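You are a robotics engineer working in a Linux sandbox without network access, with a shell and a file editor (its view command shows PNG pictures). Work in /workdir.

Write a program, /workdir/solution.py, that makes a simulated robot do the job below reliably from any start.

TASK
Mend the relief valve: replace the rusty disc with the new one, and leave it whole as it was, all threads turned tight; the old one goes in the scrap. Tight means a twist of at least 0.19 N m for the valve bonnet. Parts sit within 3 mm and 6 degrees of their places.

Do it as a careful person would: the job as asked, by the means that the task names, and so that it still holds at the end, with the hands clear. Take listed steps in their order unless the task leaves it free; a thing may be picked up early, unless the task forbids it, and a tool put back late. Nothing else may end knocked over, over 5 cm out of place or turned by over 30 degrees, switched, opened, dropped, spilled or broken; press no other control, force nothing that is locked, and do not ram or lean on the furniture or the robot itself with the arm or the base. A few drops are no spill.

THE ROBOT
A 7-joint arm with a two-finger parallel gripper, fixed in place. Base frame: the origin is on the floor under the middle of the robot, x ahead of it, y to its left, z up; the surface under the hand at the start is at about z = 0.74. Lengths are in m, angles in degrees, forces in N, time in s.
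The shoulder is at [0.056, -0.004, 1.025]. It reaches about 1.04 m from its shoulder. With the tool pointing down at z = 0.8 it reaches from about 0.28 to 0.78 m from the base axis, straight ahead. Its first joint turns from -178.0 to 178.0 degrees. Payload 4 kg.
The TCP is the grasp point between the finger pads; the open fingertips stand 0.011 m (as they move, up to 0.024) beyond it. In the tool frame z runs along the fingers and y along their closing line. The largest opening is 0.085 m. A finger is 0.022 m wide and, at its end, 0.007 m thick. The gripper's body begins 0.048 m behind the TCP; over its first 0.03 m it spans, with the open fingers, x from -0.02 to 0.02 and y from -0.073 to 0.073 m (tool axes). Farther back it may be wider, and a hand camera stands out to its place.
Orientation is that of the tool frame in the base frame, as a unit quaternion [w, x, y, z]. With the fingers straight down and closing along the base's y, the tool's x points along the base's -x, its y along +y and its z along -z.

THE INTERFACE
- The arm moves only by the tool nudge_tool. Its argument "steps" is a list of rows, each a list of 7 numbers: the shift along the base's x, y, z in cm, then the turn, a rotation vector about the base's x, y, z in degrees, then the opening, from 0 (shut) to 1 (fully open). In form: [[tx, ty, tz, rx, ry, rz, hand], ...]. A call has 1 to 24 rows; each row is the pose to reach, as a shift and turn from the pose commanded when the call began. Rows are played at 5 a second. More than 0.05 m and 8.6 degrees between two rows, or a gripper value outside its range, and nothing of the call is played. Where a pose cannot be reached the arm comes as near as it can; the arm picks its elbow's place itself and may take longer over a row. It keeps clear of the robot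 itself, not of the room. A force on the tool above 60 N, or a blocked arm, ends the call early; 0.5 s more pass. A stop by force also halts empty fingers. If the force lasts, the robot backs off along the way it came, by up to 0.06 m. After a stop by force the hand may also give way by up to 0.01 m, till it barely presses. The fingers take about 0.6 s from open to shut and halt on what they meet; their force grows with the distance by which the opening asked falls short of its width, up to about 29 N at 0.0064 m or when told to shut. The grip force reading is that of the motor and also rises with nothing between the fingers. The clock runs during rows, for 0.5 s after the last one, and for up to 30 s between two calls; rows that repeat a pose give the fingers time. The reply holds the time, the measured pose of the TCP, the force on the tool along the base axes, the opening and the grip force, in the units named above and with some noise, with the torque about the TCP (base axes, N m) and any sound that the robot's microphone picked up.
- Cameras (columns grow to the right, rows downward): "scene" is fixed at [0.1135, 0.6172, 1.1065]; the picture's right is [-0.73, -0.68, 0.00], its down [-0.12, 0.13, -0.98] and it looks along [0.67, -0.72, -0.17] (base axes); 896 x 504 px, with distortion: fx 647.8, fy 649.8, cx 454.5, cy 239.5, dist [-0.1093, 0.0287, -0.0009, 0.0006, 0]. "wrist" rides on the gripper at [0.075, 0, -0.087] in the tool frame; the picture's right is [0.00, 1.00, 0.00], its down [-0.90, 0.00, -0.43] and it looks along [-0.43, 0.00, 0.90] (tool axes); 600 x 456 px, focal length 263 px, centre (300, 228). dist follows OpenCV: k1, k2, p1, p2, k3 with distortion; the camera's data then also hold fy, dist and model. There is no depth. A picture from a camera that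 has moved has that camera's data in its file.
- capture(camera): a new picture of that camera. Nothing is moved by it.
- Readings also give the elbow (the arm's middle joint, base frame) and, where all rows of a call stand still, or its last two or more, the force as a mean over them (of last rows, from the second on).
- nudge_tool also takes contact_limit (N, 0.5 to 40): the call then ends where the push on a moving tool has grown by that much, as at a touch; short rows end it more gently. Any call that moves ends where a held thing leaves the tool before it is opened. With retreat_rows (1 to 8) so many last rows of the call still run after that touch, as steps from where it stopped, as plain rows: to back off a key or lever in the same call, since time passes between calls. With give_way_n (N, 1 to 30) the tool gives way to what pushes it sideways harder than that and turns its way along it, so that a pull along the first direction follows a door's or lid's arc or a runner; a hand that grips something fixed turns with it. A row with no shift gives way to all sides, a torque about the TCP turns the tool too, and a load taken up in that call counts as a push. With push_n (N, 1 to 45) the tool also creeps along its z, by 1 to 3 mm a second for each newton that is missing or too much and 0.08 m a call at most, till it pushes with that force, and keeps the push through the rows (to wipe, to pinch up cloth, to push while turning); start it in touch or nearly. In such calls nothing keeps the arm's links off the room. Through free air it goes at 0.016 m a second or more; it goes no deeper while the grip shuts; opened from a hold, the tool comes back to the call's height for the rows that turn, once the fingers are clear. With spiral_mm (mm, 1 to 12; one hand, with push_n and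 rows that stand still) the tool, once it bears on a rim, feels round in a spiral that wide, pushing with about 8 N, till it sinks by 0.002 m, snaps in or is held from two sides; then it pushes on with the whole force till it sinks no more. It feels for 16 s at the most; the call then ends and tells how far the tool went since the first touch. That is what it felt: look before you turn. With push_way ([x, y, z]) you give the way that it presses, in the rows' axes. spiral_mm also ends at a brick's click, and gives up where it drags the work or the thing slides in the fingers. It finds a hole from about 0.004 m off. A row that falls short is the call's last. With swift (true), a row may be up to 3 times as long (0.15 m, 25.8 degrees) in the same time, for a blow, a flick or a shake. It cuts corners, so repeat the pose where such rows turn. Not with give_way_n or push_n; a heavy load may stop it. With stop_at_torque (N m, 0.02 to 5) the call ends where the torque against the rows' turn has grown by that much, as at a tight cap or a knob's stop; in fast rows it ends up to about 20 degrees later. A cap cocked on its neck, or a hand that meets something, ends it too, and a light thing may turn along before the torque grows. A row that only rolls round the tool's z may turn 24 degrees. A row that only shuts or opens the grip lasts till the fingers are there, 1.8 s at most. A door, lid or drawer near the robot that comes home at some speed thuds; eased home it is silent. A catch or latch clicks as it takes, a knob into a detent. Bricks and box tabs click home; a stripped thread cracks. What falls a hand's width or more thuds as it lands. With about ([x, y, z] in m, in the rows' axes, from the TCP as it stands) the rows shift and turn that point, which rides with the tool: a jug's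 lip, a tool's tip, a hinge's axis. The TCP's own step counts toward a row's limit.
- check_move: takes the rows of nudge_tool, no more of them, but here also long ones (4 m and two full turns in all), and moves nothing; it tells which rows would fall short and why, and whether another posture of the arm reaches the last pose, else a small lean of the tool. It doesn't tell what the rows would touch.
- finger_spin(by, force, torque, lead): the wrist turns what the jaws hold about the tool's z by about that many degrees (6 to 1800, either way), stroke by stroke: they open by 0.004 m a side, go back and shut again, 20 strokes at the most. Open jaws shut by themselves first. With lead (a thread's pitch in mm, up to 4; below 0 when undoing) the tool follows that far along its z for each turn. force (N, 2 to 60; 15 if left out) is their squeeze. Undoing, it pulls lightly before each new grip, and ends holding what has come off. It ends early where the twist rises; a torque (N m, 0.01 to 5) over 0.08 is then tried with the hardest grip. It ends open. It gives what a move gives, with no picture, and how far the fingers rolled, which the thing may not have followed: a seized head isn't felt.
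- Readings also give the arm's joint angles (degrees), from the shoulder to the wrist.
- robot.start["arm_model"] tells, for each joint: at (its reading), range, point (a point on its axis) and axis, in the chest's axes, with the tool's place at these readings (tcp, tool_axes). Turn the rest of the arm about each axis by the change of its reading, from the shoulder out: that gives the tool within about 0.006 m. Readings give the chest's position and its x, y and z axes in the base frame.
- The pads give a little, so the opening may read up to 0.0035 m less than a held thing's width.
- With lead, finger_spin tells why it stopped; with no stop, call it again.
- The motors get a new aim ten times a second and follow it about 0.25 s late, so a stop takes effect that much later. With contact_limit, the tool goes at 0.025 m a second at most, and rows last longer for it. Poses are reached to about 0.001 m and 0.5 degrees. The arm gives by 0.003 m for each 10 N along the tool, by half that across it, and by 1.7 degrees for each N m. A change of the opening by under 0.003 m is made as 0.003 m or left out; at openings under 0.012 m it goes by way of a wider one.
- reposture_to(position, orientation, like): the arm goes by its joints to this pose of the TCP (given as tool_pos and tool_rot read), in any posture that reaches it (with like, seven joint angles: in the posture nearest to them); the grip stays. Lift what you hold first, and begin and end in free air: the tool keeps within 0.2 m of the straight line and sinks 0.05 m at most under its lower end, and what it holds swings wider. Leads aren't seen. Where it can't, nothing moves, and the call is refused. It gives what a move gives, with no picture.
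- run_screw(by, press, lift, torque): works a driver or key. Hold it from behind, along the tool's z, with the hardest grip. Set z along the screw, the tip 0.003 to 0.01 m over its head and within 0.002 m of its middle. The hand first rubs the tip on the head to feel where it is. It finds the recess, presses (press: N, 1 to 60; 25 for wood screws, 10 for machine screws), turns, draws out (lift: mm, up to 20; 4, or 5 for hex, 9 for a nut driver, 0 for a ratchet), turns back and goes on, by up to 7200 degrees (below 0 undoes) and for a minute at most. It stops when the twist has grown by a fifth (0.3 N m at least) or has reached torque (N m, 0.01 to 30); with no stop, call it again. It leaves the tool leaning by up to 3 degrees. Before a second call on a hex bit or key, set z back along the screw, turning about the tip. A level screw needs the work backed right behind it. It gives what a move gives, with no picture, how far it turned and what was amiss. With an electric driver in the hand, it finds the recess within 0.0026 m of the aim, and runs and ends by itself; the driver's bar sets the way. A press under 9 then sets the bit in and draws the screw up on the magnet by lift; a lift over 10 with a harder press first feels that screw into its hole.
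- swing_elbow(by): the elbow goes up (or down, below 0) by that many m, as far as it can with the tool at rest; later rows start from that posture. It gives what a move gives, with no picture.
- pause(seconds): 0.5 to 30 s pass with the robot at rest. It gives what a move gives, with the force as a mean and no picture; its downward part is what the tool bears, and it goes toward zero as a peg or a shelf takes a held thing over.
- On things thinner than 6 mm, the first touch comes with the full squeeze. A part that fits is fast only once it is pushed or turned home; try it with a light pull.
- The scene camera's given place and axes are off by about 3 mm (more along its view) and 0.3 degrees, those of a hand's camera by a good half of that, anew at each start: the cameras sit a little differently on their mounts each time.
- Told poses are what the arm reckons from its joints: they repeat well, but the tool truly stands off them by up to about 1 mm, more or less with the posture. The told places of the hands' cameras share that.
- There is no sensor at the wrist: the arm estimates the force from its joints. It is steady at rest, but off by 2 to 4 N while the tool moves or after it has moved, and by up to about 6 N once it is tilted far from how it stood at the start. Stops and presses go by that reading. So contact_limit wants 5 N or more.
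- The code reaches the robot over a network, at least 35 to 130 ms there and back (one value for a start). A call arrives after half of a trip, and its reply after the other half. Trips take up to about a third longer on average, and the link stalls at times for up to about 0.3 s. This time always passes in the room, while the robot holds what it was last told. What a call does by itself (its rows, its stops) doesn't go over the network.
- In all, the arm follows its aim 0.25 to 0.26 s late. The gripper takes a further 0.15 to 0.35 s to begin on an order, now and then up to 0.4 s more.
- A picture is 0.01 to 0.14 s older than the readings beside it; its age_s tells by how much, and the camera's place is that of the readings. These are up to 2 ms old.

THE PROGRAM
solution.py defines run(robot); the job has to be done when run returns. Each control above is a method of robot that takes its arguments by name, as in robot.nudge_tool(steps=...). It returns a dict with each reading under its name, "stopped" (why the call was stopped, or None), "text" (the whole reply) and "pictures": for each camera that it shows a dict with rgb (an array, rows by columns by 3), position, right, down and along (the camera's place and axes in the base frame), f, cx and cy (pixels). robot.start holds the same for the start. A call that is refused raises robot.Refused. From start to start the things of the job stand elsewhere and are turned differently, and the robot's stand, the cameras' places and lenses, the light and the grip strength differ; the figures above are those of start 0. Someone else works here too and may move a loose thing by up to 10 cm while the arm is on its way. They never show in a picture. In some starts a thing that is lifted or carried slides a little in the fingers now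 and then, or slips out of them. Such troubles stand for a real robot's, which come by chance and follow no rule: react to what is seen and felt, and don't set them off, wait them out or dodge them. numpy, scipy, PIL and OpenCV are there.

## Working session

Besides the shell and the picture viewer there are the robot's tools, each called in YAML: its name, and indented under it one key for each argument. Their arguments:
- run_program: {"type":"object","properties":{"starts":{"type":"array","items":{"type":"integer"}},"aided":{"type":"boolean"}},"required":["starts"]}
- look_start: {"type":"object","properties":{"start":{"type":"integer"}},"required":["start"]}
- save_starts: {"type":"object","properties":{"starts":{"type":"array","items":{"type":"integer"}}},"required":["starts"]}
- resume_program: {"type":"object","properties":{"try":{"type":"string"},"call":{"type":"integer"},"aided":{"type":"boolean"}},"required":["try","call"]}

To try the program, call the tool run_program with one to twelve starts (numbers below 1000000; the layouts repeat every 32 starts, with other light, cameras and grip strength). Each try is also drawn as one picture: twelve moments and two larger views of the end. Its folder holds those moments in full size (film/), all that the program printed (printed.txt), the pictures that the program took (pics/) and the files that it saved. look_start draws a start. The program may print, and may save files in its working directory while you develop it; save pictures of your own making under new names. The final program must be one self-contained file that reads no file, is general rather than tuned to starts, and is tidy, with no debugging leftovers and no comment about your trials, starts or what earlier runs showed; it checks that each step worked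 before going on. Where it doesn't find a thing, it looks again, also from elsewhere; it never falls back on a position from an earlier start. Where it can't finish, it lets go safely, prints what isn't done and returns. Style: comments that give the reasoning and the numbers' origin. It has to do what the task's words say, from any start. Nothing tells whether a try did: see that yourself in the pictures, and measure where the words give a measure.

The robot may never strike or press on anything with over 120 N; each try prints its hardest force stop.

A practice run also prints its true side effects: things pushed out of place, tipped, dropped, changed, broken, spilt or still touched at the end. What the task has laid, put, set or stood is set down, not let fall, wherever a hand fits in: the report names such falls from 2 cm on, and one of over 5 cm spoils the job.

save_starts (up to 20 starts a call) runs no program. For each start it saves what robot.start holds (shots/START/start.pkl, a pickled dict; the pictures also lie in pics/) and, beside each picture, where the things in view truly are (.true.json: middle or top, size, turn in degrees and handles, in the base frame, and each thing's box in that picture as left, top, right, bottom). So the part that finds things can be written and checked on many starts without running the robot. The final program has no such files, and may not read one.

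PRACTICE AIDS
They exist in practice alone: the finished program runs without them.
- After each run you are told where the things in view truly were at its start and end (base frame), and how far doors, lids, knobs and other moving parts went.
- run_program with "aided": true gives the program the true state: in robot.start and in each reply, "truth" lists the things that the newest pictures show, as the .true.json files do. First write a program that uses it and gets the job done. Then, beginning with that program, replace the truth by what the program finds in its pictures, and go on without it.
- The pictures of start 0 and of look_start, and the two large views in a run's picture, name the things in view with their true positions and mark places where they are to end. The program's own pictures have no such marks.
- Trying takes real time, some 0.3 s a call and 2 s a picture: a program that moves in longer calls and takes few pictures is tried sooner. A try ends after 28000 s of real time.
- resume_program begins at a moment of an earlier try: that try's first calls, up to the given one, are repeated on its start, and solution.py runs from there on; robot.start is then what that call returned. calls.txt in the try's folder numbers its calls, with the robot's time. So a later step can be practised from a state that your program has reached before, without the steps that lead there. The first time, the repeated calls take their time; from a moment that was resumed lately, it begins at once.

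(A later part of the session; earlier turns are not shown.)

```bash
cd /workdir && cat src/c_bench.py
```

```text
# --------------------------------------------------------------------------------------------
# What stands where on the table
# --------------------------------------------------------------------------------------------

class Part:
    """A loose part. All figures are in mm and measured on the parts.

    seat: height of its base over the table when it is in the valve.
    top: for a grip from above, where on the axis it is pinched, how low the fingertips may go,
        and its width there.
    side: where it is pinched when it has fallen (near its centre of mass), and its width there.
    rests: the leans at which it can lie on a table; the second is on its side.
    """

    def __init__(self, name, shape, seat, top, side, rests):
        self.name, self.shape, self.seat, self.rests = name, shape, TABLE + seat * MM, rests
        self.top, self.side = np.multiply(top, MM), np.multiply(side, MM)
        self.sweep_radius = max(shape.height - self.side[0], shape.radius)  # about its middle
        self.pose = None  # where it was last seen or put
        self.found = False  # whether it is believed to be there still
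        self.placed = False  # whether it has been set down where it is to end
        self.ghosts = []  # places where it seemed to be, but could not be gripped

    def middle(self, pose=None):
        pose = pose or self.pose
        return pose.base + self.side[0] * pose.axis

    def resting(self, point, axis, support=TABLE):
        """The pose in which it rests on the support with its middle over the point."""
        base = point - self.side[0] * axis
        return Pose(np.array([base[0], base[1], support - self.shape.lowest(axis)]), axis)

    def support(self, pose=None):
        pose = pose or self.pose
        return pose.base[2] + self.shape.lowest(pose.axis)

    def points(self, pose):
        """Points on its hull."""
        local = [ring(outer, z, 8) for _, outer, low, high in self.shape.tubes
                 for z in np.linspace(low, high, int((high - low) / 0.02) + 2)]
        local.append([[0, 0, 0], [0, 0, self.shape.height]])
        return pose.base + np.vstack(local) @ frame_of(pose.axis).T

    def posts(self, pose=None):
        """Upright cylinders (x, y, radius, top) that cover it."""
        base, axis = pose or self.pose
        return [(*(base + z * axis)[:2], outer, (base + z * axis)[2] + outer * np.hypot(*axis[:2]))
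                for _, outer, low, high in self.shape.tubes
                for z in np.linspace(low, high, int((high - low) / 0.015) + 2)]


CELL = 0.005
# The part of the table's plane that the arm can reach, and a little more.
GROUND = np.stack(np.meshgrid(np.arange(0.15, 1.15, CELL), np.arange(-0.8, 0.8, CELL), [TABLE],
                              indexing="ij"), -1)[:, :, 0]
TRAY_SIZE = np.array([0.16, 0.13])
TRAY_FLOOR, TRAY_RIM = TABLE + 0.004, TABLE + 0.030
CARD_HEIGHT = 0.27


def smooth(view):
    """1 where a view shows bare table: grey, and with no step of 2 % a pixel in brightness."""
    level = np.log(cv2.GaussianBlur(view.hsv[..., 2], (0, 0), 1.3) + 0.05)
    steep = np.hypot(*np.gradient(level)) > 0.02
    return view.colour("table") * ~steep


def marked(view, part):
    """1 where a view has a colour of the part's widest pieces and no bare table."""
    colour = np.max([view.colour(m) for m in part.shape.main_materials], 0) * (1 - smooth(view))
    size = int(view.focal * 0.014 / (view.eye[2] - TABLE)) | 1  # fills holes and plain faces
    return cv2.morphologyEx(colour, cv2.MORPH_CLOSE, np.ones((size, size)))


def votes(views, mask_of, points):
    """For a 2-D array of points: how many views show the mask there, and how many see it."""
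    yes = seen = 0
    for view in views:
        visible = view.sees(points.reshape(-1, 3)).reshape(points.shape[:2])
        yes, seen = yes + visible * view.read(mask_of(view), points), seen + visible
    return yes, seen


def at_points(table_map, points):
    """The values that a map over GROUND has below the points."""
    cells = (np.atleast_2d(points) - GROUND[0, 0])[:, :2] / CELL
    return ndimage.map_coordinates(table_map.astype(float), cells.T, order=0)


def largest(mask):
    labels, count = ndimage.label(mask)
    return labels == 1 + np.argmax(np.bincount(labels.ravel())[1:]) if count else mask


def heights_over(balls, posts):
    """For each ball and post, the ball's middle's distance beside and above the post."""
    beside = np.linalg.norm(balls[:, None, :2] - posts[:, :2], axis=2) - posts[:, 2]
    return beside, balls[:, 2:3] - posts[:, 3]


def clearance(balls, posts):
    """The least gap between balls and posts; what is clear can also be reached from above."""
    beside, above = heights_over(balls, posts)
    gap = np.where((beside > 0) & (above > 0), np.hypot(beside, above), np.maximum(beside, above))
    return float((gap - balls[:, 3:]).min())


class Bench:
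    """The valve, the tray, the parts and whatever else is in the way."""

    def __init__(self):
        disc = dict(seat=44, top=(65, 47, 6.9), side=(30, 11), rests=(0, 96.5))
        self.rusty = Part("rusty disc", RUSTY_DISC, **disc)
        self.new = Part("new disc", NEW_DISC, **disc)
        self.stack = [
            Part("spindle guide", GUIDE, 60, (21.5, 17.5, 20), (11.7, 44.6), (0, 90, 65, 142, 180)),
            Part("lower spring plate", LOWER_PLATE, 88, (5, 1.2, 32), (5.5, 32), (0, 90, 180)),
            Part("spring", SPRING, 97, (20, 6, 28.2), (18.5, 28.2), (0, 90)),
            Part("upper spring plate", UPPER_PLATE, 130, (9.2, 1.5, 32), (9.2, 32), (0, 90, 180))]
        self.bonnet = Part("bonnet", BONNET, 63, (72, 57, 43), (45, 43), (0, 94.5))
        self.parts = [self.rusty, self.new, *self.stack, self.bonnet]
        self.valve = None  # foot of the valve's axis
        self.tray = None  # middle of its floor, and its yaw
        self.fixed = []  # posts that cover the valve's body and the card

    def find_valve(self, views):
        """The bonnet is looked for over everything as blue as the valve's base plate; the
        valves printed on the card don't agree with its outline from several sides."""
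        yes, seen = votes(views, lambda view: view.colour("blue"), GROUND)
        labels, count = ndimage.label(ndimage.binary_closing(yes > 0.4 * seen, iterations=3))
        match, best = Match(BONNET, views), NOTHING
        for label in range(1, count + 1):
            cells = GROUND[labels == label]
            if len(cells) * CELL ** 2 > 0.002:  # a fifth of the plate
                guess = Pose(cells.mean(0) + (BONNET_TIGHT - TABLE) * UP, UP)
                rough = match.scan(guess, lattice((50, 50, 0), 2), 1.5)
                if rough.pose:
                    best = max(best, match.fit(rough.pose, SLIDING), key=lambda s: s.merit)
        return best.pose.base * [1, 1, 0] + TABLE * UP if best.good else None

    def find_tray(self, views):
        """Lays the tray's rectangle where it covers most red and least else. Hidden parts count
        for nothing, so the hand may cover some of it."""
        yes, seen = votes(views, lambda view: view.colour("red"), GROUND + 0.017 * UP)
        red = ((2 * yes - seen) / np.maximum(seen, 1)).astype(np.float32)
        offsets = np.stack(np.meshgrid(*[np.arange(-22, 23) * CELL] * 2, indexing="ij"), -1)
        best = (0.3 * TRAY_SIZE.prod() / CELL ** 2, None)
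        for yaw in range(0, 180, 5):
            sides = np.stack([toward(yaw)[:2], toward(yaw + 90)[:2]], 1)
            inside = (np.abs(offsets @ sides) < TRAY_SIZE / 2).all(-1).astype(np.float32)
            cover = cv2.filter2D(red, -1, inside, borderType=cv2.BORDER_CONSTANT)
            if cover.max() > best[0]:
                middle = GROUND[np.unravel_index(cover.argmax(), cover.shape)]
                best = (cover.max(), (middle + (TRAY_FLOOR - TABLE) * UP, yaw))
        return best[1]

    def map_table(self, views):
        """Notes where the table is bare, and where the valve's outlet and the card stand."""
        yes, seen = votes(views, smooth, GROUND)
        bare = largest(ndimage.binary_opening(yes > 0.45 * np.maximum(seen, 1), iterations=2))
        self.room = ndimage.distance_transform_edt(np.pad(bare, 1))[1:-1, 1:-1] * CELL
        self.fixed = [(*self.valve[:2], 0.031, TABLE + BODY.height)]
        # The outlet is where brass is seen 45 mm from the axis, 35 mm above the table.
        around = self.valve + ring(0.045, 0.035, 72)
        yes, seen = votes(views, lambda view: view.colour("brass"), around[None])
        share = ndimage.uniform_filter1d(yes[0] / np.maximum(seen[0], 1), 7, mode="wrap")
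        self.fixed.append((*(0.2 * self.valve + 0.8 * around[share.argmax()])[:2], 0.021,
                           TABLE + 0.056))
        yes, _ = votes(views, lambda view: view.colour("paper"), GROUND)
        card = largest(ndimage.binary_opening((yes > 0.5) & ~bare, iterations=2))
        if card.sum() * CELL ** 2 > 0.003:
            hull = cv2.convexHull(np.argwhere(card)[:, ::-1].astype(np.int32))
            card = (cv2.fillConvexPoly(np.zeros(card.shape, np.uint8), hull, 1) > 0) & ~bare
            # It leans away from the valve at about 60 degrees; take it as steeper still.
            away = np.linalg.norm(GROUND - self.valve, axis=2)
            top = TABLE + np.minimum(0.04 + 2.5 * (away - away[card].min()), CARD_HEIGHT)
            self.fixed += [(*GROUND[i, j, :2], 0.014, top[i, j])
                           for i, j in np.argwhere(card) if i % 4 == 0 and j % 4 == 0]
        self.table = ndimage.binary_fill_holes(ndimage.binary_closing(bare, iterations=8)) & ~card

    def close_valve(self):
        """Notes that the old parts are in the valve, under the screwed-down bonnet."""
        for part in [self.rusty, *self.stack, self.bonnet]:
            part.pose, part.found = self.seat_of(part), True
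        self.bonnet.pose = Pose(self.valve + (BONNET_TIGHT - TABLE) * UP, UP)

    def move_valve(self, point):
        """Corrects the place of the valve's axis, and of what sits on it."""
        shift = (point - self.valve) * [1, 1, 0]
        for part in self.others(self.bonnet):
            if self.in_valve(part):
                part.pose = Pose(part.pose.base + shift, UP)
        self.valve = self.valve + shift

    def seat_of(self, part):
        return Pose(self.valve + (part.seat - TABLE) * UP, UP)

    def off_axis(self, point):
        return length((point - self.valve)[:2])

    def in_valve(self, part):
        return self.off_axis(part.pose.base) < 0.012 and lean_of(part.pose.axis) < 60

    def parked(self, part):
        """Whether it stands on the table, far enough from the valve not to hinder the hand."""
        return (lean_of(part.pose.axis) < 3 and abs(part.support() - TABLE) < 1.5 * MM
                and self.off_axis(part.pose.base) > 0.09)

    def in_tray(self, point, margin=0.0):
        middle, yaw = self.tray
        inside = np.abs((point - middle) @ np.stack([toward(yaw), toward(yaw + 90)], 1))
        return (inside < TRAY_SIZE / 2 - margin).all(-1)

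    def others(self, part):
        return [p for p in self.parts if p is not part and p.found]

    def match(self, part, views):
        hiding = [(p.shape, p.pose) for p in self.others(part)] + [(BODY, Pose(self.valve, UP))]
        return Match(part.shape, views, hiding)

    def posts(self, part=None):
        """Everything but the part, as upright cylinders (x, y, radius, top)."""
        middle, yaw = self.tray
        edge = np.linspace(-0.5, 0.5, 12)
        rim = [(a, b) for s in (-0.5, 0.5) for t in edge for a, b in ((s, t), (t, s))] * TRAY_SIZE
        rim = middle + rim @ np.stack([toward(yaw), toward(yaw + 90)])
        return np.array(self.fixed + [(x, y, 0.005, TRAY_RIM) for x, y, _ in rim]
                        + [post for other in self.others(part) for post in other.posts()])

    def spots(self, part, here):
        """Bare places for a part that is now here, those with the shortest ways there and back
        to the valve first. Beyond 0.62 m the hand has to tilt, and what rolls gets out of reach.

        The hand is 0.146 wide at its knuckles and has the camera 0.1 to one side, so tall
        things need 0.13 between them and others; low ones only need room for the fingers.
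        Tighter places follow after all the roomy ones.
        """
        points, room = GROUND[::2, ::2].reshape(-1, 3), self.room[::2, ::2].ravel()
        away = np.linalg.norm(points - self.valve, axis=1)
        ease = np.minimum.reduce([room / 0.05, away / 0.14,
                                  np.linalg.norm(points - self.tray[0], axis=1) / 0.16])
        for other in self.others(part):
            need = 0.13 if max(part.shape.height, other.shape.height) > 0.05 else 0.08
            ease = np.minimum(ease, np.linalg.norm((points - other.middle())[:, :2], axis=1) / need)
        cost = (away + 1.5 * np.linalg.norm((points - here)[:, :2], axis=1)
                + 2 * np.maximum(np.linalg.norm((points - SHOULDER)[:, :2], axis=1) - 0.62, 0)
                + 6 * np.maximum(1 - ease, 0))
        usable = (ease > 0.7) & (away < 0.5)
        return points[usable][np.argsort(cost[usable])]

    def avoid(self, point):
        """Notes that something unknown lies at a place."""
        self.room = np.minimum(self.room, np.linalg.norm((GROUND - point)[..., :2], axis=2) - 0.03)

    def proves(self, part, sighting):
        """Steel is in places as grey as the table. Where the table was bare nothing else has
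        edges, so a fainter outline will do for it there."""
        return sighting.good or (part.shape.main_materials == {"steel"} and sighting.passes(0.25)
                                 and abs(part.support(sighting.pose) - TABLE) < 2 * MM
                                 and at_points(self.room, sighting.pose.base)[0] > 2 * CELL)

    def review(self, fallen, views):
        """What falls may knock other parts over, so those that aren't seen any more are lost."""
        for part in filter(self.parked, self.others(fallen)):
            seen = self.match(part, views).scan(part.pose, lattice((3, 3, 0), 1))
            part.found = self.proves(part, seen) or seen.count < 60

    def candidates(self, part, views):
        """Yields sightings of a part that are worth a close look, the likeliest first."""
        match = self.match(part, views)

        def best_of(sightings, count):
            sightings = sorted(sightings, key=lambda s: -s.merit)
            return islice((s for s in sightings if self.possible(part, s)), count)

        def resting_at(leans, area, least):
            rough = [s for lean in leans for s in self.sweep(part, views, lean, area)]
            found = [self.refine(match, s.pose) for s in best_of(rough, 6)]
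            return best_of([s for s in found if s.passes(least) and match.solid(s.pose)], 2)

        if part.pose is None:
            yield from resting_at(part.rests[:1], self.table, 0.33)
            return
        yield from (s for s in best_of([self.on_stem(part, match)], 1)
                    if s.good and match.solid(s.pose))
        # From afar a small part's outline is faint, so whatever of its colour has turned up on
        # the bare table is looked at, beginning near its last place.
        labels, count = ndimage.label(self.fresh(part, views))
        blobs = sorted((labels == k + 1 for k in range(count)),
                       key=lambda blob: length(GROUND[blob].mean(0) - part.middle()))
        for blob in blobs[:4]:
            area = ndimage.binary_dilation(blob, iterations=3)
            rough = [s for lean in part.rests for s in self.sweep(part, views, lean, area)]
            yield from best_of([s for s in rough if s.edges > 0.1 and s.colour > 0.3], 1)
        # Then the slow searches: standing, lying, and propped against something nearby.
        yield from resting_at(part.rests[:1], self.table, 0.33)
        yield from resting_at(part.rests[1:], self.table, 0.25)
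        near = np.linalg.norm((GROUND - part.middle())[..., :2], axis=2) < 0.12
        yield from resting_at(np.arange(20, 165, np.degrees(0.012 / part.sweep_radius)),
                              self.table & near, 0.33)

    def fresh(self, part, views):
        """Where the table was bare, and now has something on it that no other part explains."""
        hulls = [other.points(other.pose) for other in self.others(part)]
        hulls += [self.valve + np.vstack([ring(0.06, z, 12) for z in (0, BODY.height)])]
        middle, yaw = self.tray
        hulls += [middle + np.array([x * toward(yaw) + y * toward(yaw + 90) + z * UP for x, y, z in
                                     product(*np.outer(TRAY_SIZE, [-0.5, 0.5]), (0, 0.026))])]
        yes = seen = 0
        for view in views:
            known = np.zeros(view.size[::-1], np.float32)
            for hull in hulls:
                corners = np.clip(view.pixels(hull), -1000, 1000).astype(np.int32)
                cv2.fillConvexPoly(known, cv2.convexHull(corners), 1.0)
            free = 1 - cv2.dilate(known, np.ones((11, 11)))
            yes = yes + votes([view], lambda _: free * marked(view, part), GROUND + 0.01 * UP)[0]
            seen = seen + votes([view], lambda _: free, GROUND + 0.01 * UP)[0]
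        fresh = (yes > 0.7 * np.maximum(seen, 1)) & (self.room > 2 * CELL)
        return ndimage.binary_opening(fresh, np.ones((2, 2)))

    def sweep(self, part, views, lean, area):
        """Rough sightings at one lean, wherever in the area the views show the part's colour."""
        shape = part.shape
        height = shape.tubes[shape.widest, 2:].mean()
        lift = height * np.cos(np.radians(lean)) - shape.lowest(toward(0, lean))
        yes, seen = votes(views, lambda view: marked(view, part), GROUND + lift * UP)
        seeds = ndimage.binary_opening(yes > 0.7 * np.maximum(seen, 1), np.ones((2, 2)))
        seeds = GROUND[ndimage.binary_dilation(seeds) & area] + lift * UP
        # An outline hardly changes over 40 mm, so one per tile is shifted over all its seeds.
        tiles, match = np.floor(seeds[:, :2] / 0.04), Match(shape, views)
        quarters = np.array([[-1, -1, 0], [-1, 1, 0], [1, -1, 0], [1, 1, 0]]) * CELL / 4
        for tile in np.unique(tiles, axis=0):
            places = seeds[(tiles == tile).all(1)]
            middle = places.mean(0)
            shifts = (places[:, None] - middle + quarters).reshape(-1, 3)
            yield max((match.scan(Pose(middle - height * axis, axis), shifts, 1.2)
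                       for axis in self.ways(part, lean, 0.01)), key=lambda s: s.merit)

    @staticmethod
    def ways(part, lean, step):
        """Directions for the axis at that lean, so close that no end moves by over step."""
        count = int(2 * np.pi * part.sweep_radius * np.sin(np.radians(lean)) / step) + 1
        return [toward(360 * k / count, lean) for k in range(count)]

    @staticmethod
    def refine(match, pose):
        """Frees a resting pose: the part may lie on the base plate or lean against something."""
        near = match.scan(pose._replace(base=pose.base + 5 * MM * UP), lattice((7, 7, 6), 1.5))
        return match.fit(match.fit(near.pose, FREE).pose, FREE)

    def on_stem(self, part, match):
        """The best sighting of the part on the valve: seated, caught higher up, or askew."""
        seat = self.seat_of(part).base
        rough = [match.scan(Pose(seat + rise * UP, UP), lattice((2, 2, 2), 1))
                 for rise in np.arange(0, 0.09, 0.005)]
        # A disc that tips over in the valve comes to rest on the neck at about 50 degrees.
        for lean in range(8, 52, 7):
            rise = 0.7 * part.shape.radius * np.sin(np.radians(lean))
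            rough += [match.scan(Pose(seat + rise * UP, axis), lattice((6, 6, 6), 2), 1.2)
                      for axis in self.ways(part, lean, 0.005)]
        rough = sorted(rough, key=lambda s: -s.merit)[:3]
        return max((match.fit(match.fit(s.pose, FREE).pose, FREE) for s in rough),
                   key=lambda s: s.merit)

    def possible(self, part, sighting):
        """Rules out sightings of something that is known to be there."""
        if sighting.pose is None:
            return False
        middle = part.middle(sighting.pose)
        loose = [other for other in self.others(part) if not self.in_valve(other)]
        taken = [other.middle() for other in loose] + part.ghosts
        return not (self.off_axis(middle) < 0.025 and middle[2] < TABLE + 0.045
                    or not at_points(self.table, middle)[0]
                    or any(other.shape.contains(other.pose, middle) for other in loose)
                    or any(length(middle - place) < 0.012 for place in taken))

    def identify(self, part, views, guess):
        """How a part lies, from close views of the place where it was sighted."""
        match = self.match(part, views)
        rough = [match.scan(part.resting(part.middle(guess), axis, TABLE + 4 * MM),
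                            lattice((14, 14, 4), 2), 1.5)
                 for lean in part.rests for axis in self.ways(part, lean, 0.004)]
        rough = sorted((s for s in rough if s.pose), key=lambda s: -s.merit)
        found = [self.refine(match, pose) for pose in [guess] + [s.pose for s in rough[:6]]]
        if self.off_axis(guess.base) < 0.03:
            found.append(self.on_stem(part, match))
        found = [s for s in found if self.possible(part, s) and match.solid(s.pose)]
        if part.shape.main_materials == {"steel"}:
            # A tenth of a spring plate or more glints. A straight edge beside a shadow doesn't,
            # nor does the ring on the spare part's pad, which is as big but dull all over.
            found = [s for s in found if match.share(s.pose, "white") > 0.02
                     or s.edges > 0.45 and match.share(s.pose, "dull") < 0.7]
        best = max(found, key=lambda s: s.merit, default=NOTHING)
        if not self.proves(part, best):
            return None
        pose = best.pose
        # The spring's ends are alike, and it is easier to stand up with its top towards the robot.
        if part.shape is SPRING and pose.axis @ toward(heading_of(pose.base) + 180, 10) < 0:
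            pose = Pose(pose.base + SPRING.height * pose.axis, -pose.axis)
        # Two views give a lean to some degrees and a height to about 1 mm. What comes that close
        # to a known way of resting, and fits about as well so, is taken to rest so.
        lean = min(part.rests, key=lambda rest: abs(rest - lean_of(pose.axis)))
        if abs(lean - lean_of(pose.axis)) > 6:
            return pose if best.good else None
        support = part.support(pose)
        support = min((TABLE, part.seat), key=lambda level: abs(level - support))
        if abs(support - part.support(pose)) > 2 * MM:
            support = part.support(pose)
        resting = match.fit(part.resting(part.middle(pose), toward(azimuth_of(pose.axis), lean),
                                         support), SLIDING)
        if self.proves(part, resting) and resting.edges > best.edges - (0.08 if lean else 0.2):
            return resting.pose
        return pose if best.good else None
```

```bash
cd /workdir && sed -n 290,505p src/d_job.py
```

```text
    def turning_grips(self, part, pose):
        """Grips that bring a fallen part nearer to upright."""
        for lean in self.better_leans(part, pose):
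            for bonus, grip in self.side_grips(part, pose, lean):
                yield bonus + (0.010 if lean == 0 else 0.007), grip

    def misses_at(self, point):
        return [yaw for place, yaw in self.misses if length(place - point) < 0.01]

    def ranked(self, part, pose, offers):
        """(score, gap around the hand, grip) for the offered grips within reach, best first."""
        posts, ranked = self.bench.posts(part), []
        missed = self.misses_at(part.middle(pose))
        for bonus, grip in offers:
            hand, opening = grip.hand(pose), grip.width + grip.spare
            if not (hand.reachable() and hand.raised(max(0.91 - hand.tcp[2], 0.02)).reachable()):
                continue
            gap = 0.025 if self.bench.in_valve(part) else min(
                clearance(hand.balls(opening), posts),
                hand.headroom(opening)[1] - part.support(pose))
            # The first 8 mm of room count most, and a bonus is of no use without any.
            score = (min(gap, 0.008) + 0.2 * min(gap, 0.025) + 0.2 * grip.spare
                     + (bonus if gap > 3 * MM else min(bonus, 0))
                     - abs(grip.yaw - heading_of(hand.tcp)) * 0.02 * MM
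                     - 0.012 * sum(abs(wrap(2 * (grip.yaw - yaw))) < 70 for yaw in missed))
            ranked.append((score, gap, grip))
        return sorted(ranked, key=lambda entry: -entry[0])

    def choose(self, part, offers):
        """The best of the offered grips that the arm can carry out from where it is."""
        self.arm.raise_elbow()
        refused = []
        ranked = self.ranked(part, part.pose, offers)
        # Where fingers have missed twice, or there is no room for them, the part is shifted.
        if not self.bench.in_valve(part):
            misses = len(self.misses_at(part.middle()))
            ranked = [entry for entry in ranked if entry[1] > -4 * MM and misses % 3 < 2]
        for _, _, grip in ranked:
            if all(abs(grip.yaw - g.yaw) > 20 or abs(grip.tilt - g.tilt) > 4 for g in refused):
                if self.can_visit(grip.hand(part.pose)):
                    return grip
                refused.append(grip)
        if self.bench.in_valve(part):
            raise OutOfReach(f"the {part.name} is out of reach")
        self.rake(part)
        raise Upset(f"the {part.name} can't be gripped where it lies")

    def pushes(self, part):
        """(point, direction) for pushing a part, best first: on to free table, towards the
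        robot, and not as tried before. A long part is pushed across one end, which turns it."""
        bench, (base, axis) = self.bench, part.pose
        long = part.shape.height > 0.05
        points = [base + z * axis for z in (0.006, part.shape.height - 0.012)]
        posts, options = bench.posts(part), []
        for point, turn in product(points if long else [part.middle()], range(0, 360, 30)):
            way = toward(heading_of(point) + 180 + turn)
            path = (point + np.outer([0.02, 0.035, 0.05], way)) * [1, 1, 0] + TABLE * UP
            free = np.minimum(at_points(bench.room, path), heights_over(path, posts)[0].min(1))
            tried = sum(length(p - point) < 0.02 and w @ way > 0.6 for p, w in self.pushed)
            score = (np.clip(free, 0, 0.03).mean() + 0.01 * np.cos(np.radians(turn))
                     - 0.015 * long * abs(way @ axis) - 0.03 * tried)
            options.append((score, point, way))
        return [option[1:] for option in sorted(options, key=lambda option: -option[0])]

    def plan_rake(self, part):
        """Where to set the shut fingers down, the stroke from there and the push it makes."""
        others, own = self.bench.posts(part), np.array(part.posts())
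        for (point, way), turn, behind, aside, deep, tilt in product(
                self.pushes(part), (0, 90, -90), (0.02, 0.035, 0.05), (0, 0.007, -0.007), (1, 0.3),
                range(0, 60, 10)):
            start = point - behind * way + aside * np.cross(UP, way)
            start[2] -= deep * min(point[2] - part.support() - 2 * MM, 0.025)
            hand = Hand(np.zeros(3), heading_of(point) + turn, tilt)
            hand = hand.shifted(start - hand.axes @ [-PAD * (tilt > 0), 0, fingertip(0)])
            stroke, balls = (behind + 0.05) * way, hand.balls(0)
            # Every 5 mm of the way is checked, so that no thin wall is missed.
            swept = np.linspace(balls, balls + [*stroke, 0], 21)
            if (hand.reachable() and hand.shifted(stroke).reachable()
                    and clearance(balls, own) > 2 * MM
                    and all(clearance(step, others) > MM for step in swept)
                    and self.can_visit(hand)):
                return hand, stroke, (point, way)
        part.ghosts.append(part.middle())
        raise OutOfReach(f"the {part.name} is out of reach")

    def rake(self, part):
        """Shifts a part by 50 mm with the shut fingers."""
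        arm, part.found = self.arm, False
        hand, stroke, push = self.plan_rake(part)
        self.pushed.append(push)
        self.note_miss(part, hand.yaw)
        arm.open(0)
        self.travel(hand.raised(0.07))
        if not arm.feel(-0.07 * UP, 0.005):
            arm.go(arm.aim.raised(MM))
        arm.feel(stroke, 0.005)
        arm.go(arm.aim.shifted(-0.005 * unit(stroke)))

    # ---- picking and putting ----

    def note_miss(self, part, yaw):
        """What is still there after four grips and two pushes may well be something else."""
        self.misses.append((part.middle(), yaw))
        if len(self.misses_at(part.middle())) % 6 == 0:
            part.ghosts.append(part.middle())
        part.found = False

    def approach(self, part, grip):
        """Brings the open fingers around a part, looking on the way and when they are there."""
        arm = self.arm
        opening = grip.width + grip.spare
        arm.open(opening)
        hand = grip.hand(part.pose)
        top = part.points(part.pose)[:, 2].max()
        rise = max(top + 0.015 - hand.headroom(opening)[0], 0.035)
        self.travel(hand.raised(rise))
        self.locate(part, 12)
        arm.go(grip.hand(part.pose).raised(rise))
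        # Stopping 3 mm early keeps the fingertips off the table until the last look is done.
        # If they land on something low, like the base plate, a shallower grip may still do.
        landed = not arm.feel(-(rise - 3 * MM) * UP, 0.005)
        if landed:
            arm.go(arm.aim.raised(MM))
            pinched = part.pose.base + grip.height * part.pose.axis
            if (pinched - arm.tcp) @ arm.tool[:, 2] > fingertip(grip.width) - 2 * MM:
                self.note_miss(part, grip.yaw)
                raise Upset("the fingers met something on their way down")
        self.locate(part, 8)
        shift = grip.hand(part.pose).tcp - arm.aim.tcp
        if abs(shift @ arm.tool[:, 1]) > grip.spare / 2:
            raise Upset(f"the {part.name} is no longer between the fingers")
        arm.feel(shift * [1, 1, not landed], 0.0015)

    def pick(self, part, grip):
        """Takes a part and notes how it sits in the hand while it still rests on its support."""
        arm = self.arm
        self.approach(part, grip)
        part.placed = False
        if not arm.grip(grip.width):
            self.note_miss(part, grip.yaw)
            raise Upset(f"the fingers did not close on the {part.name}")
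        # The pads centre the part and square it up.
        (base, axis), across = part.pose, arm.tool[:, 1]
        pinched = base + grip.height * axis
        pinched = pinched - ((pinched - arm.tcp) @ across) * across
        if abs(axis @ across) < 0.7:
            axis = unit(axis - (axis @ across) * across)
        part.pose = Pose(pinched - grip.height * axis, axis)
        sighting = self.sight(part, 3)
        base, axis = sighting.pose if sighting.good else part.pose
        self.hold = Hold(part, Pose((base - arm.tcp) @ arm.tool, axis @ arm.tool), grip)
        self.doubt, part.ghosts = 0.0, []
        arm.go(arm.aim.raised(0.01), 0.003)

    def check_hold(self):
        """Looks at the part in the hand. False if it has slid; the hold is then brought up to
        date."""
        arm, (part, _, grip) = self.arm, self.hold
        view = self.look()
        if not arm.gripping:
            raise Upset(f"the {part.name} has left the hand")
        match, expected = self.bench.match(part, [view]), self.held_pose()
        same = match.fit(expected, SLIDING)
        # A stem's sides still agree when it has slid along them, so lower poses are compared.
        lower = match.scan(expected, lattice((0.5, 0.5, 13), 0.5) - 17 * MM * UP)
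        if (same.good and length(same.pose.base - expected.base) < 1.2 * MM
                and lower.merit < 1.3 * same.merit):
            self.doubt = 0.0
            return True
        # The pads leave it free to slide between them and to swing about the closing line.
        pinch, rough = arm.tcp + arm.tool @ grip.pinch, []
        shifts = lattice((8, 0, 6), 1) @ arm.tool.T
        slides = np.arange(0, 0.6 * part.shape.height, 0.012)
        for swing, slide in product(range(-60, 61, 3), slides):
            turn = Rotation.from_rotvec(swing * arm.tool[:, 1], degrees=True)
            base = pinch + turn.apply(expected.base - pinch - slide * UP)
            rough.append(match.scan(Pose(base, turn.apply(expected.axis)), shifts, 1.2))
        best = max((match.fit(s.pose, (3, 0.3, 3, 0.1, 4, 0.1), arm.tool)
                    for s in sorted(rough, key=lambda s: -s.merit)[:5]), key=lambda s: s.merit)
        if best.good:
            pose = Pose((best.pose.base - arm.tcp) @ arm.tool, best.pose.axis @ arm.tool)
            self.hold = self.hold._replace(pose=pose)
        # What can't be made out may have slid to its very end.
        self.doubt = 0.0 if best.good else part.shape.height / 2
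        return False

    def hand_for(self, point, lean=0.0, turn=0.0, support=TABLE):
        """The pose of the hand that rests the held part at a lean, with its middle over point.
        turn is the hand's yaw from pointing away from the robot."""
        part, (base, axis), _ = self.hold
        # The tilt that stands it up; no tilt does that to a part that is held by its ends.
        upright = np.degrees(np.arctan2(axis[0], -axis[2])) if abs(axis[1]) < 0.7 else 90.0
        tilt = min((wrap(upright - lean), wrap(upright + lean)), key=abs)
        hand = Hand(np.zeros(3), heading_of(point) + turn, tilt)
        rest = part.resting(point, hand.axes @ axis, support)
        return hand.shifted(rest.base - hand.axes @ base)

    def lift_clear(self):
        """Draws the held part straight up until it is clear of all that is below it."""
        arm, posts = self.arm, self.bench.posts(self.hold.part)
        for _ in range(3):
            arm.go(arm.aim.raised(max(self.lift_needed(arm.aim, posts, 0.03), 0)), 0.012)
            if self.check_hold():
                return

    def let_go(self):
        part, _, grip = self.hold
        part.pose, self.hold = self.held_pose(), None
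        self.arm.open(grip.width + grip.spare)
        return part

    def set_down(self, hand, support):
        """Lowers the held part from above the pose hand until it bears, lets go, and looks
        whether it stays as it was put."""
        arm = self.arm
```

```bash
cd /workdir && cat src/b_arm.py; cat dev/drops.py; cat /tmp/cfg.py; cat dev/harness.py; cat dev/ed.py
```

```text
# --------------------------------------------------------------------------------------------
# The arm
# --------------------------------------------------------------------------------------------

class Upset(Exception):
    """Something is not as it was believed to be; looking again may sort it out."""


class OutOfReach(Upset):
    """A move has fallen short."""


class GiveUp(Exception):
    """The job can't be finished."""


SHOULDER = np.array([0.06, 0.0, 1.025])
FULL_OPENING = 0.085
PAD = 0.011  # half the width of a finger
TOUCH = 7.0  # N; the force reading wanders by up to 4 N while the arm moves


def heading_of(point):
    return azimuth_of(point - SHOULDER)


def near_heading(yaw, point):
    """The same yaw, counted so that the last joint is within half a turn of its middle."""
    return heading_of(point) + wrap(yaw - heading_of(point))


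class Hand(namedtuple("Hand", "tcp yaw tilt")):
    """A pose of the hand with its closing line level. The camera is on the side that yaw
    points to, and tilt swings the fingers from straight down towards that side."""

    @property
    def axes(self):
        x, z = toward(self.yaw, 90 - self.tilt), toward(self.yaw, 180 - self.tilt)
        return np.column_stack([x, np.cross(z, x), z])

    def shifted(self, shift):
        return self._replace(tcp=self.tcp + shift)

    def raised(self, height):
        return self.shifted(height * UP)

    def between(self, other, share):
        return Hand(*(a + share * (b - a) for a, b in zip(self, other)))

    def reachable(self):
        """With the elbow up. By the arm's model the upper arm is 0.421 long, the forearm 0.314
        and the hand 0.310, and the wrist bends by 117 and rolls by 175 degrees at most."""
        fingers = self.axes[:, 2]
        wrist = self.tcp - 0.310 * fingers - SHOULDER
        span = length(wrist)
        if not 0.28 < span < 0.718 or abs(self.yaw - heading_of(self.tcp)) > 150:
            return False
        droop = np.degrees(np.arccos((span ** 2 + 0.314 ** 2 - 0.421 ** 2) / (2 * span * 0.314)))
        forearm = toward(azimuth_of(wrist), lean_of(wrist / span) + droop)
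        return forearm @ fingers > np.cos(np.radians(110))

    def balls(self, width):
        """Balls (x, y, z, radius) that cover the hand; the first eight are its fingers' ends."""
        tip, pad = fingertip(width) / MM, width / 2 / MM
        paired = [(5.5, pad + 3.5, tip - 5.5, 5.5), (-5.5, pad + 3.5, tip - 5.5, 5.5),
                  (4, pad + 5, tip - 18, 7.5), (-4, pad + 5, tip - 18, 7.5),
                  (0, pad + 8, tip - 32, 13), (0, pad + 14, tip - 48, 18),
                  (0, pad / 2 + 34, -54, 21), (0, 46, -80, 22), (0, 14, -68, 22)]
        balls = [(x, side * y, z, r) for x, y, z, r in paired for side in (1, -1)]
        balls += [(80, 0, -100, 22), (50, 0, -105, 20), (60, 0, -158, 25), (-47, 0, -100, 22)]
        balls += [(0, 0, z, 44) for z in range(-110, -320, -40)]  # wrist
        balls = np.array(balls) * MM
        return np.column_stack([self.tcp + balls[:, :3] @ self.axes.T, balls[:, 3]])

    def headroom(self, width):
        """Heights of the lowest fingertip corner, and of the lowest point of the rest."""
        tilt = np.radians(self.tilt)
        corner = self.tcp[2] - fingertip(width) * np.cos(tilt) - PAD * abs(np.sin(tilt))
        balls = self.balls(width)[8:]
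        return corner, (balls[:, 2] - balls[:, 3]).min()


class Arm:
    """Moves the hand. Rows count from the commanded pose, so that is kept track of in aim."""

    def __init__(self, robot):
        self.robot = robot
        self.opening = FULL_OPENING
        self.read(robot.start)
        self.resync()

    def read(self, reply):
        w, x, y, z = reply["tool_rot"]
        self.tool = Rotation.from_quat([x, y, z, w]).as_matrix()
        self.tcp, self.width = np.array(reply["tool_pos"]), reply["grip_width"]
        self.joints, self.text, self.clock = reply["joint angles"], reply["text"], reply["clock"]
        return reply["stopped"]

    def resync(self):
        yaw = near_heading(azimuth_of(self.tool[:, 1]) + 90, self.tcp)
        tilt = np.degrees(np.arctan2(self.tool[2, 0], -self.tool[2, 2]))
        self.aim, self.aim_axes = Hand(self.tcp, yaw, tilt), self.tool

    def rows(self, path):
        """The shift and turn from the commanded pose to each pose of a path."""
        rows, last = [], np.zeros(3)
        for hand in path:
            turn = Rotation.from_matrix(hand.axes @ self.aim_axes.T).as_rotvec(degrees=True)
            long_way = turn * (1 - 360 / max(length(turn), 1e-6))
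            last = turn if length(turn - last) <= length(long_way - last) else long_way
            rows.append((hand.tcp - self.aim.tcp, last))
        return rows

    def steps(self, rows):
        return [[float(x) for x in (*100 * shift, *turn, self.opening / FULL_OPENING)]
                for shift, turn in rows]

    def can(self, path):
        """Asks the robot whether the arm, as it stands, would get through these poses."""
        return "fall short" not in self.robot.check_move(steps=self.steps(self.rows(path)))["text"]

    def play(self, rows, end, **options):
        """Plays rows that lead to the pose end. False if the asked-for touch or torque came."""
        stopped = self.read(self.robot.nudge_tool(steps=self.steps(rows), **options))
        way = rows[-1][0]
        if "out of reach" in self.text:
            self.resync()
            raise OutOfReach("a pose is out of reach")
        if not stopped:
            # A move ends some 0.4 mm off by chance, and aim drifts from what the robot was told
            # by up to 1 mm. Taking over a quarter of each long move's miss removes the drift.
            # A miss of several mm in free air is no chance, and is taken over in full.
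            miss = (self.tcp - end.tcp) * (length(way) > 0.01)
            drift = miss if length(miss) > 4 * MM and not options else 0.25 * miss * [1, 1, 0]
            self.aim, self.aim_axes = end.shifted(drift), end.axes
        elif "row's line" in stopped:
            self.aim = self.aim.shifted(way * ((self.tcp - self.aim.tcp) @ way) / (way @ way))
        else:
            self.resync()
        if stopped and "asked" not in stopped:
            raise Upset(stopped)
        return not stopped

    def follow(self, path, **options):
        """Moves through the poses, five a second. False at a touch."""
        for first in range(0, len(path), 22):  # at 8 degrees a row, less than half a turn
            piece = path[first:first + 22]
            if not self.play(self.rows(piece), piece[-1], **options):
                return False
        return True

    def go(self, hand, step=0.03, **options):
        """Moves straight to a pose, by step a row. False at a touch."""
        turn = np.hypot(hand.yaw - self.aim.yaw, hand.tilt - self.aim.tilt)
        count = int(max(length(hand.tcp - self.aim.tcp) / step, turn / 7)) + 1
        return self.follow([self.aim.between(hand, (k + 1) / count) for k in range(count)],
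                           **options)

    def feel(self, shift, step):
        """Shifts the hand until it touches something. False if it did.

        The force reading can jump by itself, so a touch has to come twice at the same place.
        """
        goal, last = self.aim.shifted(shift), None
        while not self.go(goal, step, contact_limit=TOUCH):
            if last is not None and (self.tcp - last) @ unit(shift) < 0.7 * MM:
                return False
            last = self.tcp
        return True

    def centre(self, point, target):
        """Brings a point of the tool frame over the target."""
        self.go(self.aim.shifted((target - self.aim.tcp - self.tool @ point) * [1, 1, 0]))

    def roll(self, by, rise=0.0, step=23.0, **options):
        """Turns the upright hand about the vertical, as far as the last joint allows."""
        count = int(abs(by) / step) + 1
        rows = [(rise * UP * (k + 1) / count, by * UP * (k + 1) / count) for k in range(count)]
        with suppress(OutOfReach):
            self.play(rows, self.aim.raised(rise)._replace(yaw=self.aim.yaw + by), **options)

    def spin(self, by, torque, pitch):
        """Screws on what is between the fingers, by feel. True if the torque was reached."""
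        self.read(self.robot.finger_spin(by=by, force=30, torque=torque, lead=pitch / MM))
        self.opening = self.width
        self.resync()
        return "rose to the torque" in self.text

    def open(self, width):
        self.opening = float(np.clip(width, 0, FULL_OPENING))
        self.play([(np.zeros(3), np.zeros(3))], self.aim)

    def grip(self, width):
        """Shuts the fingers on something of that width; True if they met it.

        9 mm short of the width gives the full force, and should the part go, the fingers won't
        snap on to the stem inside it.
        """
        self.open(width - 9 * MM)
        # The pads give, so the opening may read up to 3.5 mm less.
        return -4.5 * MM < self.width - width < 3 * MM

    @property
    def gripping(self):
        return self.width > self.opening + 2 * MM

    def raise_elbow(self):
        """Rolling the hand far swings the elbow aside, which costs reach. This undoes it."""
        if abs(self.joints[2]) > 30:
            self.read(self.robot.swing_elbow(by=0.3))

    def reposture(self, hand):
        """Goes to a pose with the elbow up and the last joint in the middle of its range."""
        x, y, z, w = Rotation.from_matrix(hand.axes).as_quat().tolist()
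        try:
            self.read(self.robot.reposture_to(position=hand.tcp.tolist(), orientation=[w, x, y, z],
                                              like=[heading_of(hand.tcp), 40, 0, 60, 0, 80, 0]))
            self.resync()
        except self.robot.Refused:
            self.go(hand)

    def wait(self, seconds):
        self.read(self.robot.pause(seconds=seconds))

    def shoot(self):
        """A wrist picture, with the hand's pose and opening read at rest just before it."""
        self.wait(0.5)
        picture = self.robot.capture(camera="wrist")["pictures"]["wrist"]
        return picture, self.tcp, self.tool, self.width


# ===================== DEV ONLY: the fingers open at random while carrying, to exercise the recovery =====================
_play3 = Arm.play
def _play4(self, rows, end, **o):
    job = _S['job']
    if 'rng' not in _S: _S['rng'] = np.random.default_rng(int(abs(self.tcp).sum() * 1e5) + SEED); _S['drops'] = 0
    rng = _S['rng']; way = length(rows[-1][0])
    if job.hold and self.gripping and len(rows) >= 3 and way > 0.02 and _S['drops'] < MAXDROPS and rng.random() < (0 if o else 1) * RATE.get(job.hold.part.name, RATE['']):
        _S['drops'] += 1; k = int(rng.integers(0, len(rows))); steps = self.steps(rows[:k + 3])
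        for r in steps[k:]: r[6] = (self.width + 0.007) / FULL_OPENING
        steps += [steps[-1]] * max(0, k + 3 - len(steps))
        self.read(self.robot.nudge_tool(steps=steps[:24])); self.resync(); self.wait(0.6)
        _L('DROP', job.hold.part.name, self.tcp); self.opening = self.width
        raise Upset('DROP ' + job.hold.part.name)
    return _play3(self, rows, end, **o)
Arm.play = _play4
_choose = Job.choose
def _choose2(self, part, offers):
    if RAKE and not self.bench.in_valve(part) and lean_of(part.pose.axis) > 30 and part.name not in _S.setdefault('raked', set()):
        _S['raked'].add(part.name); self.arm.raise_elbow(); self.rake(part); raise Upset('RAKED ' + part.name)
    return _choose(self, part, offers)
Job.choose = _choose2
SEED, MAXDROPS, RATE, RAKE, PATIENCE = 4, 6, {'': 0.18, 'bonnet': 0.2, 'new disc': 0.2, 'rusty disc': 0.2}, False, 2200


# ===================== DEV HARNESS (not part of the final program) =====================
import pickle as _pk, time as _time, traceback as _tb, builtins as _bi
np.set_printoptions(precision=4, suppress=True, linewidth=250)
_log = open('log.txt', 'w', buffering=1)
_S = dict(depth=0, clock=0.0, n=0, job=None, events=[], truth={})
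def _L(*a): _bi.print('%6.1f' % _S['clock'], '  ' * _S['depth'], *a, file=_log)
def _fmt(x):
    if isinstance(x, Part): return x.name
    if isinstance(x, Sighting): return 'S(%s e%.2f c%.2f n%d m%.1f)' % (_fmt(x.pose), x.edges, x.colour, x.count, x.merit)
    if isinstance(x, Pose): return 'P(%s lean %.1f az %.0f)' % (np.round(x.base, 4), lean_of(x.axis), azimuth_of(x.axis))
    if isinstance(x, Hand): return 'H(%s %.0f %.1f)' % (np.round(x.tcp, 4), x.yaw, x.tilt)
    if isinstance(x, Grip): return 'G(yaw %.0f tilt %.0f pinch %s spare %.0f)' % (x.yaw, x.tilt, np.round(x.pinch * 1e3, 1), x.spare * 1e3)
    if isinstance(x, View): return 'v%d' % getattr(x, 'no', -1)
    if isinstance(x, (list, tuple)): return '[' + ', '.join(_fmt(y) for y in x[:6]) + ']'
    if isinstance(x, float): return '%.4f' % x
    return str(x)
def _trace(cls, name, quiet=False):
    f = getattr(cls, name)
    def g(self, *a, **k):
        if not quiet: _L('>', name, *[_fmt(x) for x in a])
        _S['depth'] += 1; t0 = _time.process_time()
        try: r = f(self, *a, **k)
        except (Upset, GiveUp) as e:
            if not hasattr(e, 'told'):
                e.told = True; _L('!!', type(e).__name__, name, e); _S['events'].append('%.0f %s' % (_S['clock'], str(e)[:48]))
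            raise
        finally: _S['depth'] -= 1
        if quiet or r is not None: _L('<', name, *([_fmt(x) for x in a] if quiet else []), '=', _fmt(r), 'cpu %.1f' % (_time.process_time() - t0))
        return r
    setattr(cls, name, g)
for _n in 'rake survey search approach pick check_hold lift_clear set_down set_aside scrap insert recover transfer unscrew screw_on stroke comes_up withdraw travel look_at unwind sits_at'.split(): _trace(Job, _n)
for _n in 'can_visit plan_set_aside let_go'.split(): _trace(Job, _n, True)
for _n in 'find_valve find_tray identify'.split(): _trace(Bench, _n, True)
_fit = Match.fit
def _fit2(self, pose, play, *a):
    r = _fit(self, pose, play, *a)
    if play is SLIDING or play is RISING: _L('fit', _fmt(self.views), _fmt(r), 'moved', np.round((r.pose.base - pose.base) * 1e3, 1) if r.pose else None)
    return r
Match.fit = _fit2
_vinit = View.__init__
def _vinit2(self, picture, *a): _vinit(self, picture, *a); self.no = picture.get('no', -1)
View.__init__ = _vinit2
_shoot = Arm.shoot
def _shoot2(self):
    r = _shoot(self); _S['n'] += 1; r[0]['no'] = _S['n']; job = _S['job']; b = job.bench
    _pk.dump(dict(shot=({k: v for k, v in r[0].items()}, *r[1:]), white=job.white, mount=job.mount and tuple(job.mount), truth=_S.get('last_truth'),
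                  valve=b.valve, tray=b.tray, parts={p.name: (p.pose and tuple(p.pose), p.found) for p in b.parts},
                  hold=job.hold and (job.hold.part.name, tuple(job.hold.pose), tuple(job.hold.grip))), open('v%03d.pkl' % _S['n'], 'wb'))
    _L('view', _S['n'], r[1], 'w %.4f' % r[3])
    return r
Arm.shoot = _shoot2
_play = Arm.play
def _play2(self, rows, end, **o):
    before = self.aim.tcp; r = _play(self, rows, end, **o)
    _bi.print('%.1f' % _S['clock'], len(rows), int(r), int('contact_limit' in o), *np.round((self.aim.tcp - before) * 1e3, 1), *np.round((self.tcp - self.aim.tcp) * 1e3, 1), file=_err)
    return r
Arm.play = _play2
_cands = Bench.candidates
def _cands2(self, part, views):
    t0 = _time.process_time()
    for s in _cands(self, part, views): _L('candidate', _fmt(s), 'cpu %.1f' % (_time.process_time() - t0)); yield s; t0 = _time.process_time()
    _L('no more candidates cpu %.1f' % (_time.process_time() - t0))
Bench.candidates = _cands2
_err = open('err.txt', 'w', buffering=1)
_jinit = Job.__init__
def _jinit2(self, robot): _jinit(self, robot); _S['job'] = self
Job.__init__ = _jinit2
_STD = ('clock', 'tool_pos', 'tool_rot', 'contact_force', 'moment', 'grip_width', 'grip_force', 'joint angles', 'elbow', 'chest position', 'chest axes', "joints allow a turn about the tool's z of", 'mean force')
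class _Proxy:
    def __init__(s, r): s._r = r; s.start = r.start; s.Refused = r.Refused
    def __getattr__(s, n):
        def call(**k):
            r = getattr(s._r, n)(**k)
            if 'truth' in r and n == 'capture':
                _S['last_truth'] = r['truth']
                for t in r['truth']:
                    key = t['name'] + str(t.get('tilt', 0) > 90); new = (t.get('centre') or t.get('top'), t.get('tilt'))
                    if _S['truth'].get(key) != new: _L('   truth', t['name'], *new)
                    _S['truth'][key] = new
            if 'tool_pos' in r:
                _S['clock'] = r['clock']
                extra = [x[:150] for x in r['text'].split('\n') if x.split(':')[0] not in _STD]
                if n != 'pause' or extra:
                    _L('.', n[:5], len(k.get('steps', ())), 'G' if 'contact_limit' in k else '', r['tool_pos'], 'F', r['contact_force'], 'Mz', r['moment'][2], 'w', r['grip_width'], 'J', [round(j) for j in r['joint angles']], *extra)
            return r
        return call
_mend = Job.mend
def _mend2(self):
    try: _mend(self)
    except Exception as e:
        if not isinstance(e, (Upset, GiveUp)): _L(_tb.format_exc()); _bi.print('CRASH', _tb.format_exc()[-600:])
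        raise
Job.mend = _mend2
_run = run
def run(robot):
    try: _run(_Proxy(robot))
    except Exception: _L(_tb.format_exc()); _bi.print('CRASH', _tb.format_exc()[-400:])
    _bi.print('t=%.0f views=%d' % (_S['clock'], _S['n']), '; '.join(_S['events'][:28]).replace('the ', '').replace('stopped in row', 'SLIP').replace(': held thing left tool', ''))
A,B,C,D=['/workdir/src/'+x for x in ('a_vision.py','b_arm.py','c_bench.py','d_job.py')]
def sub(f,a,b):
    s=open(f).read(); assert s.count(a)==1,(f,a,s.count(a)); open(f,'w').write(s.replace(a,b))
def between(f,a,z,b):
    """replace from the start of a up to the start of z"""
    s=open(f).read(); assert s.count(a)==1,(f,a,s.count(a)); i=s.index(a); j=s.index(z,i+1); open(f,'w').write(s[:i]+b+s[j:])
```

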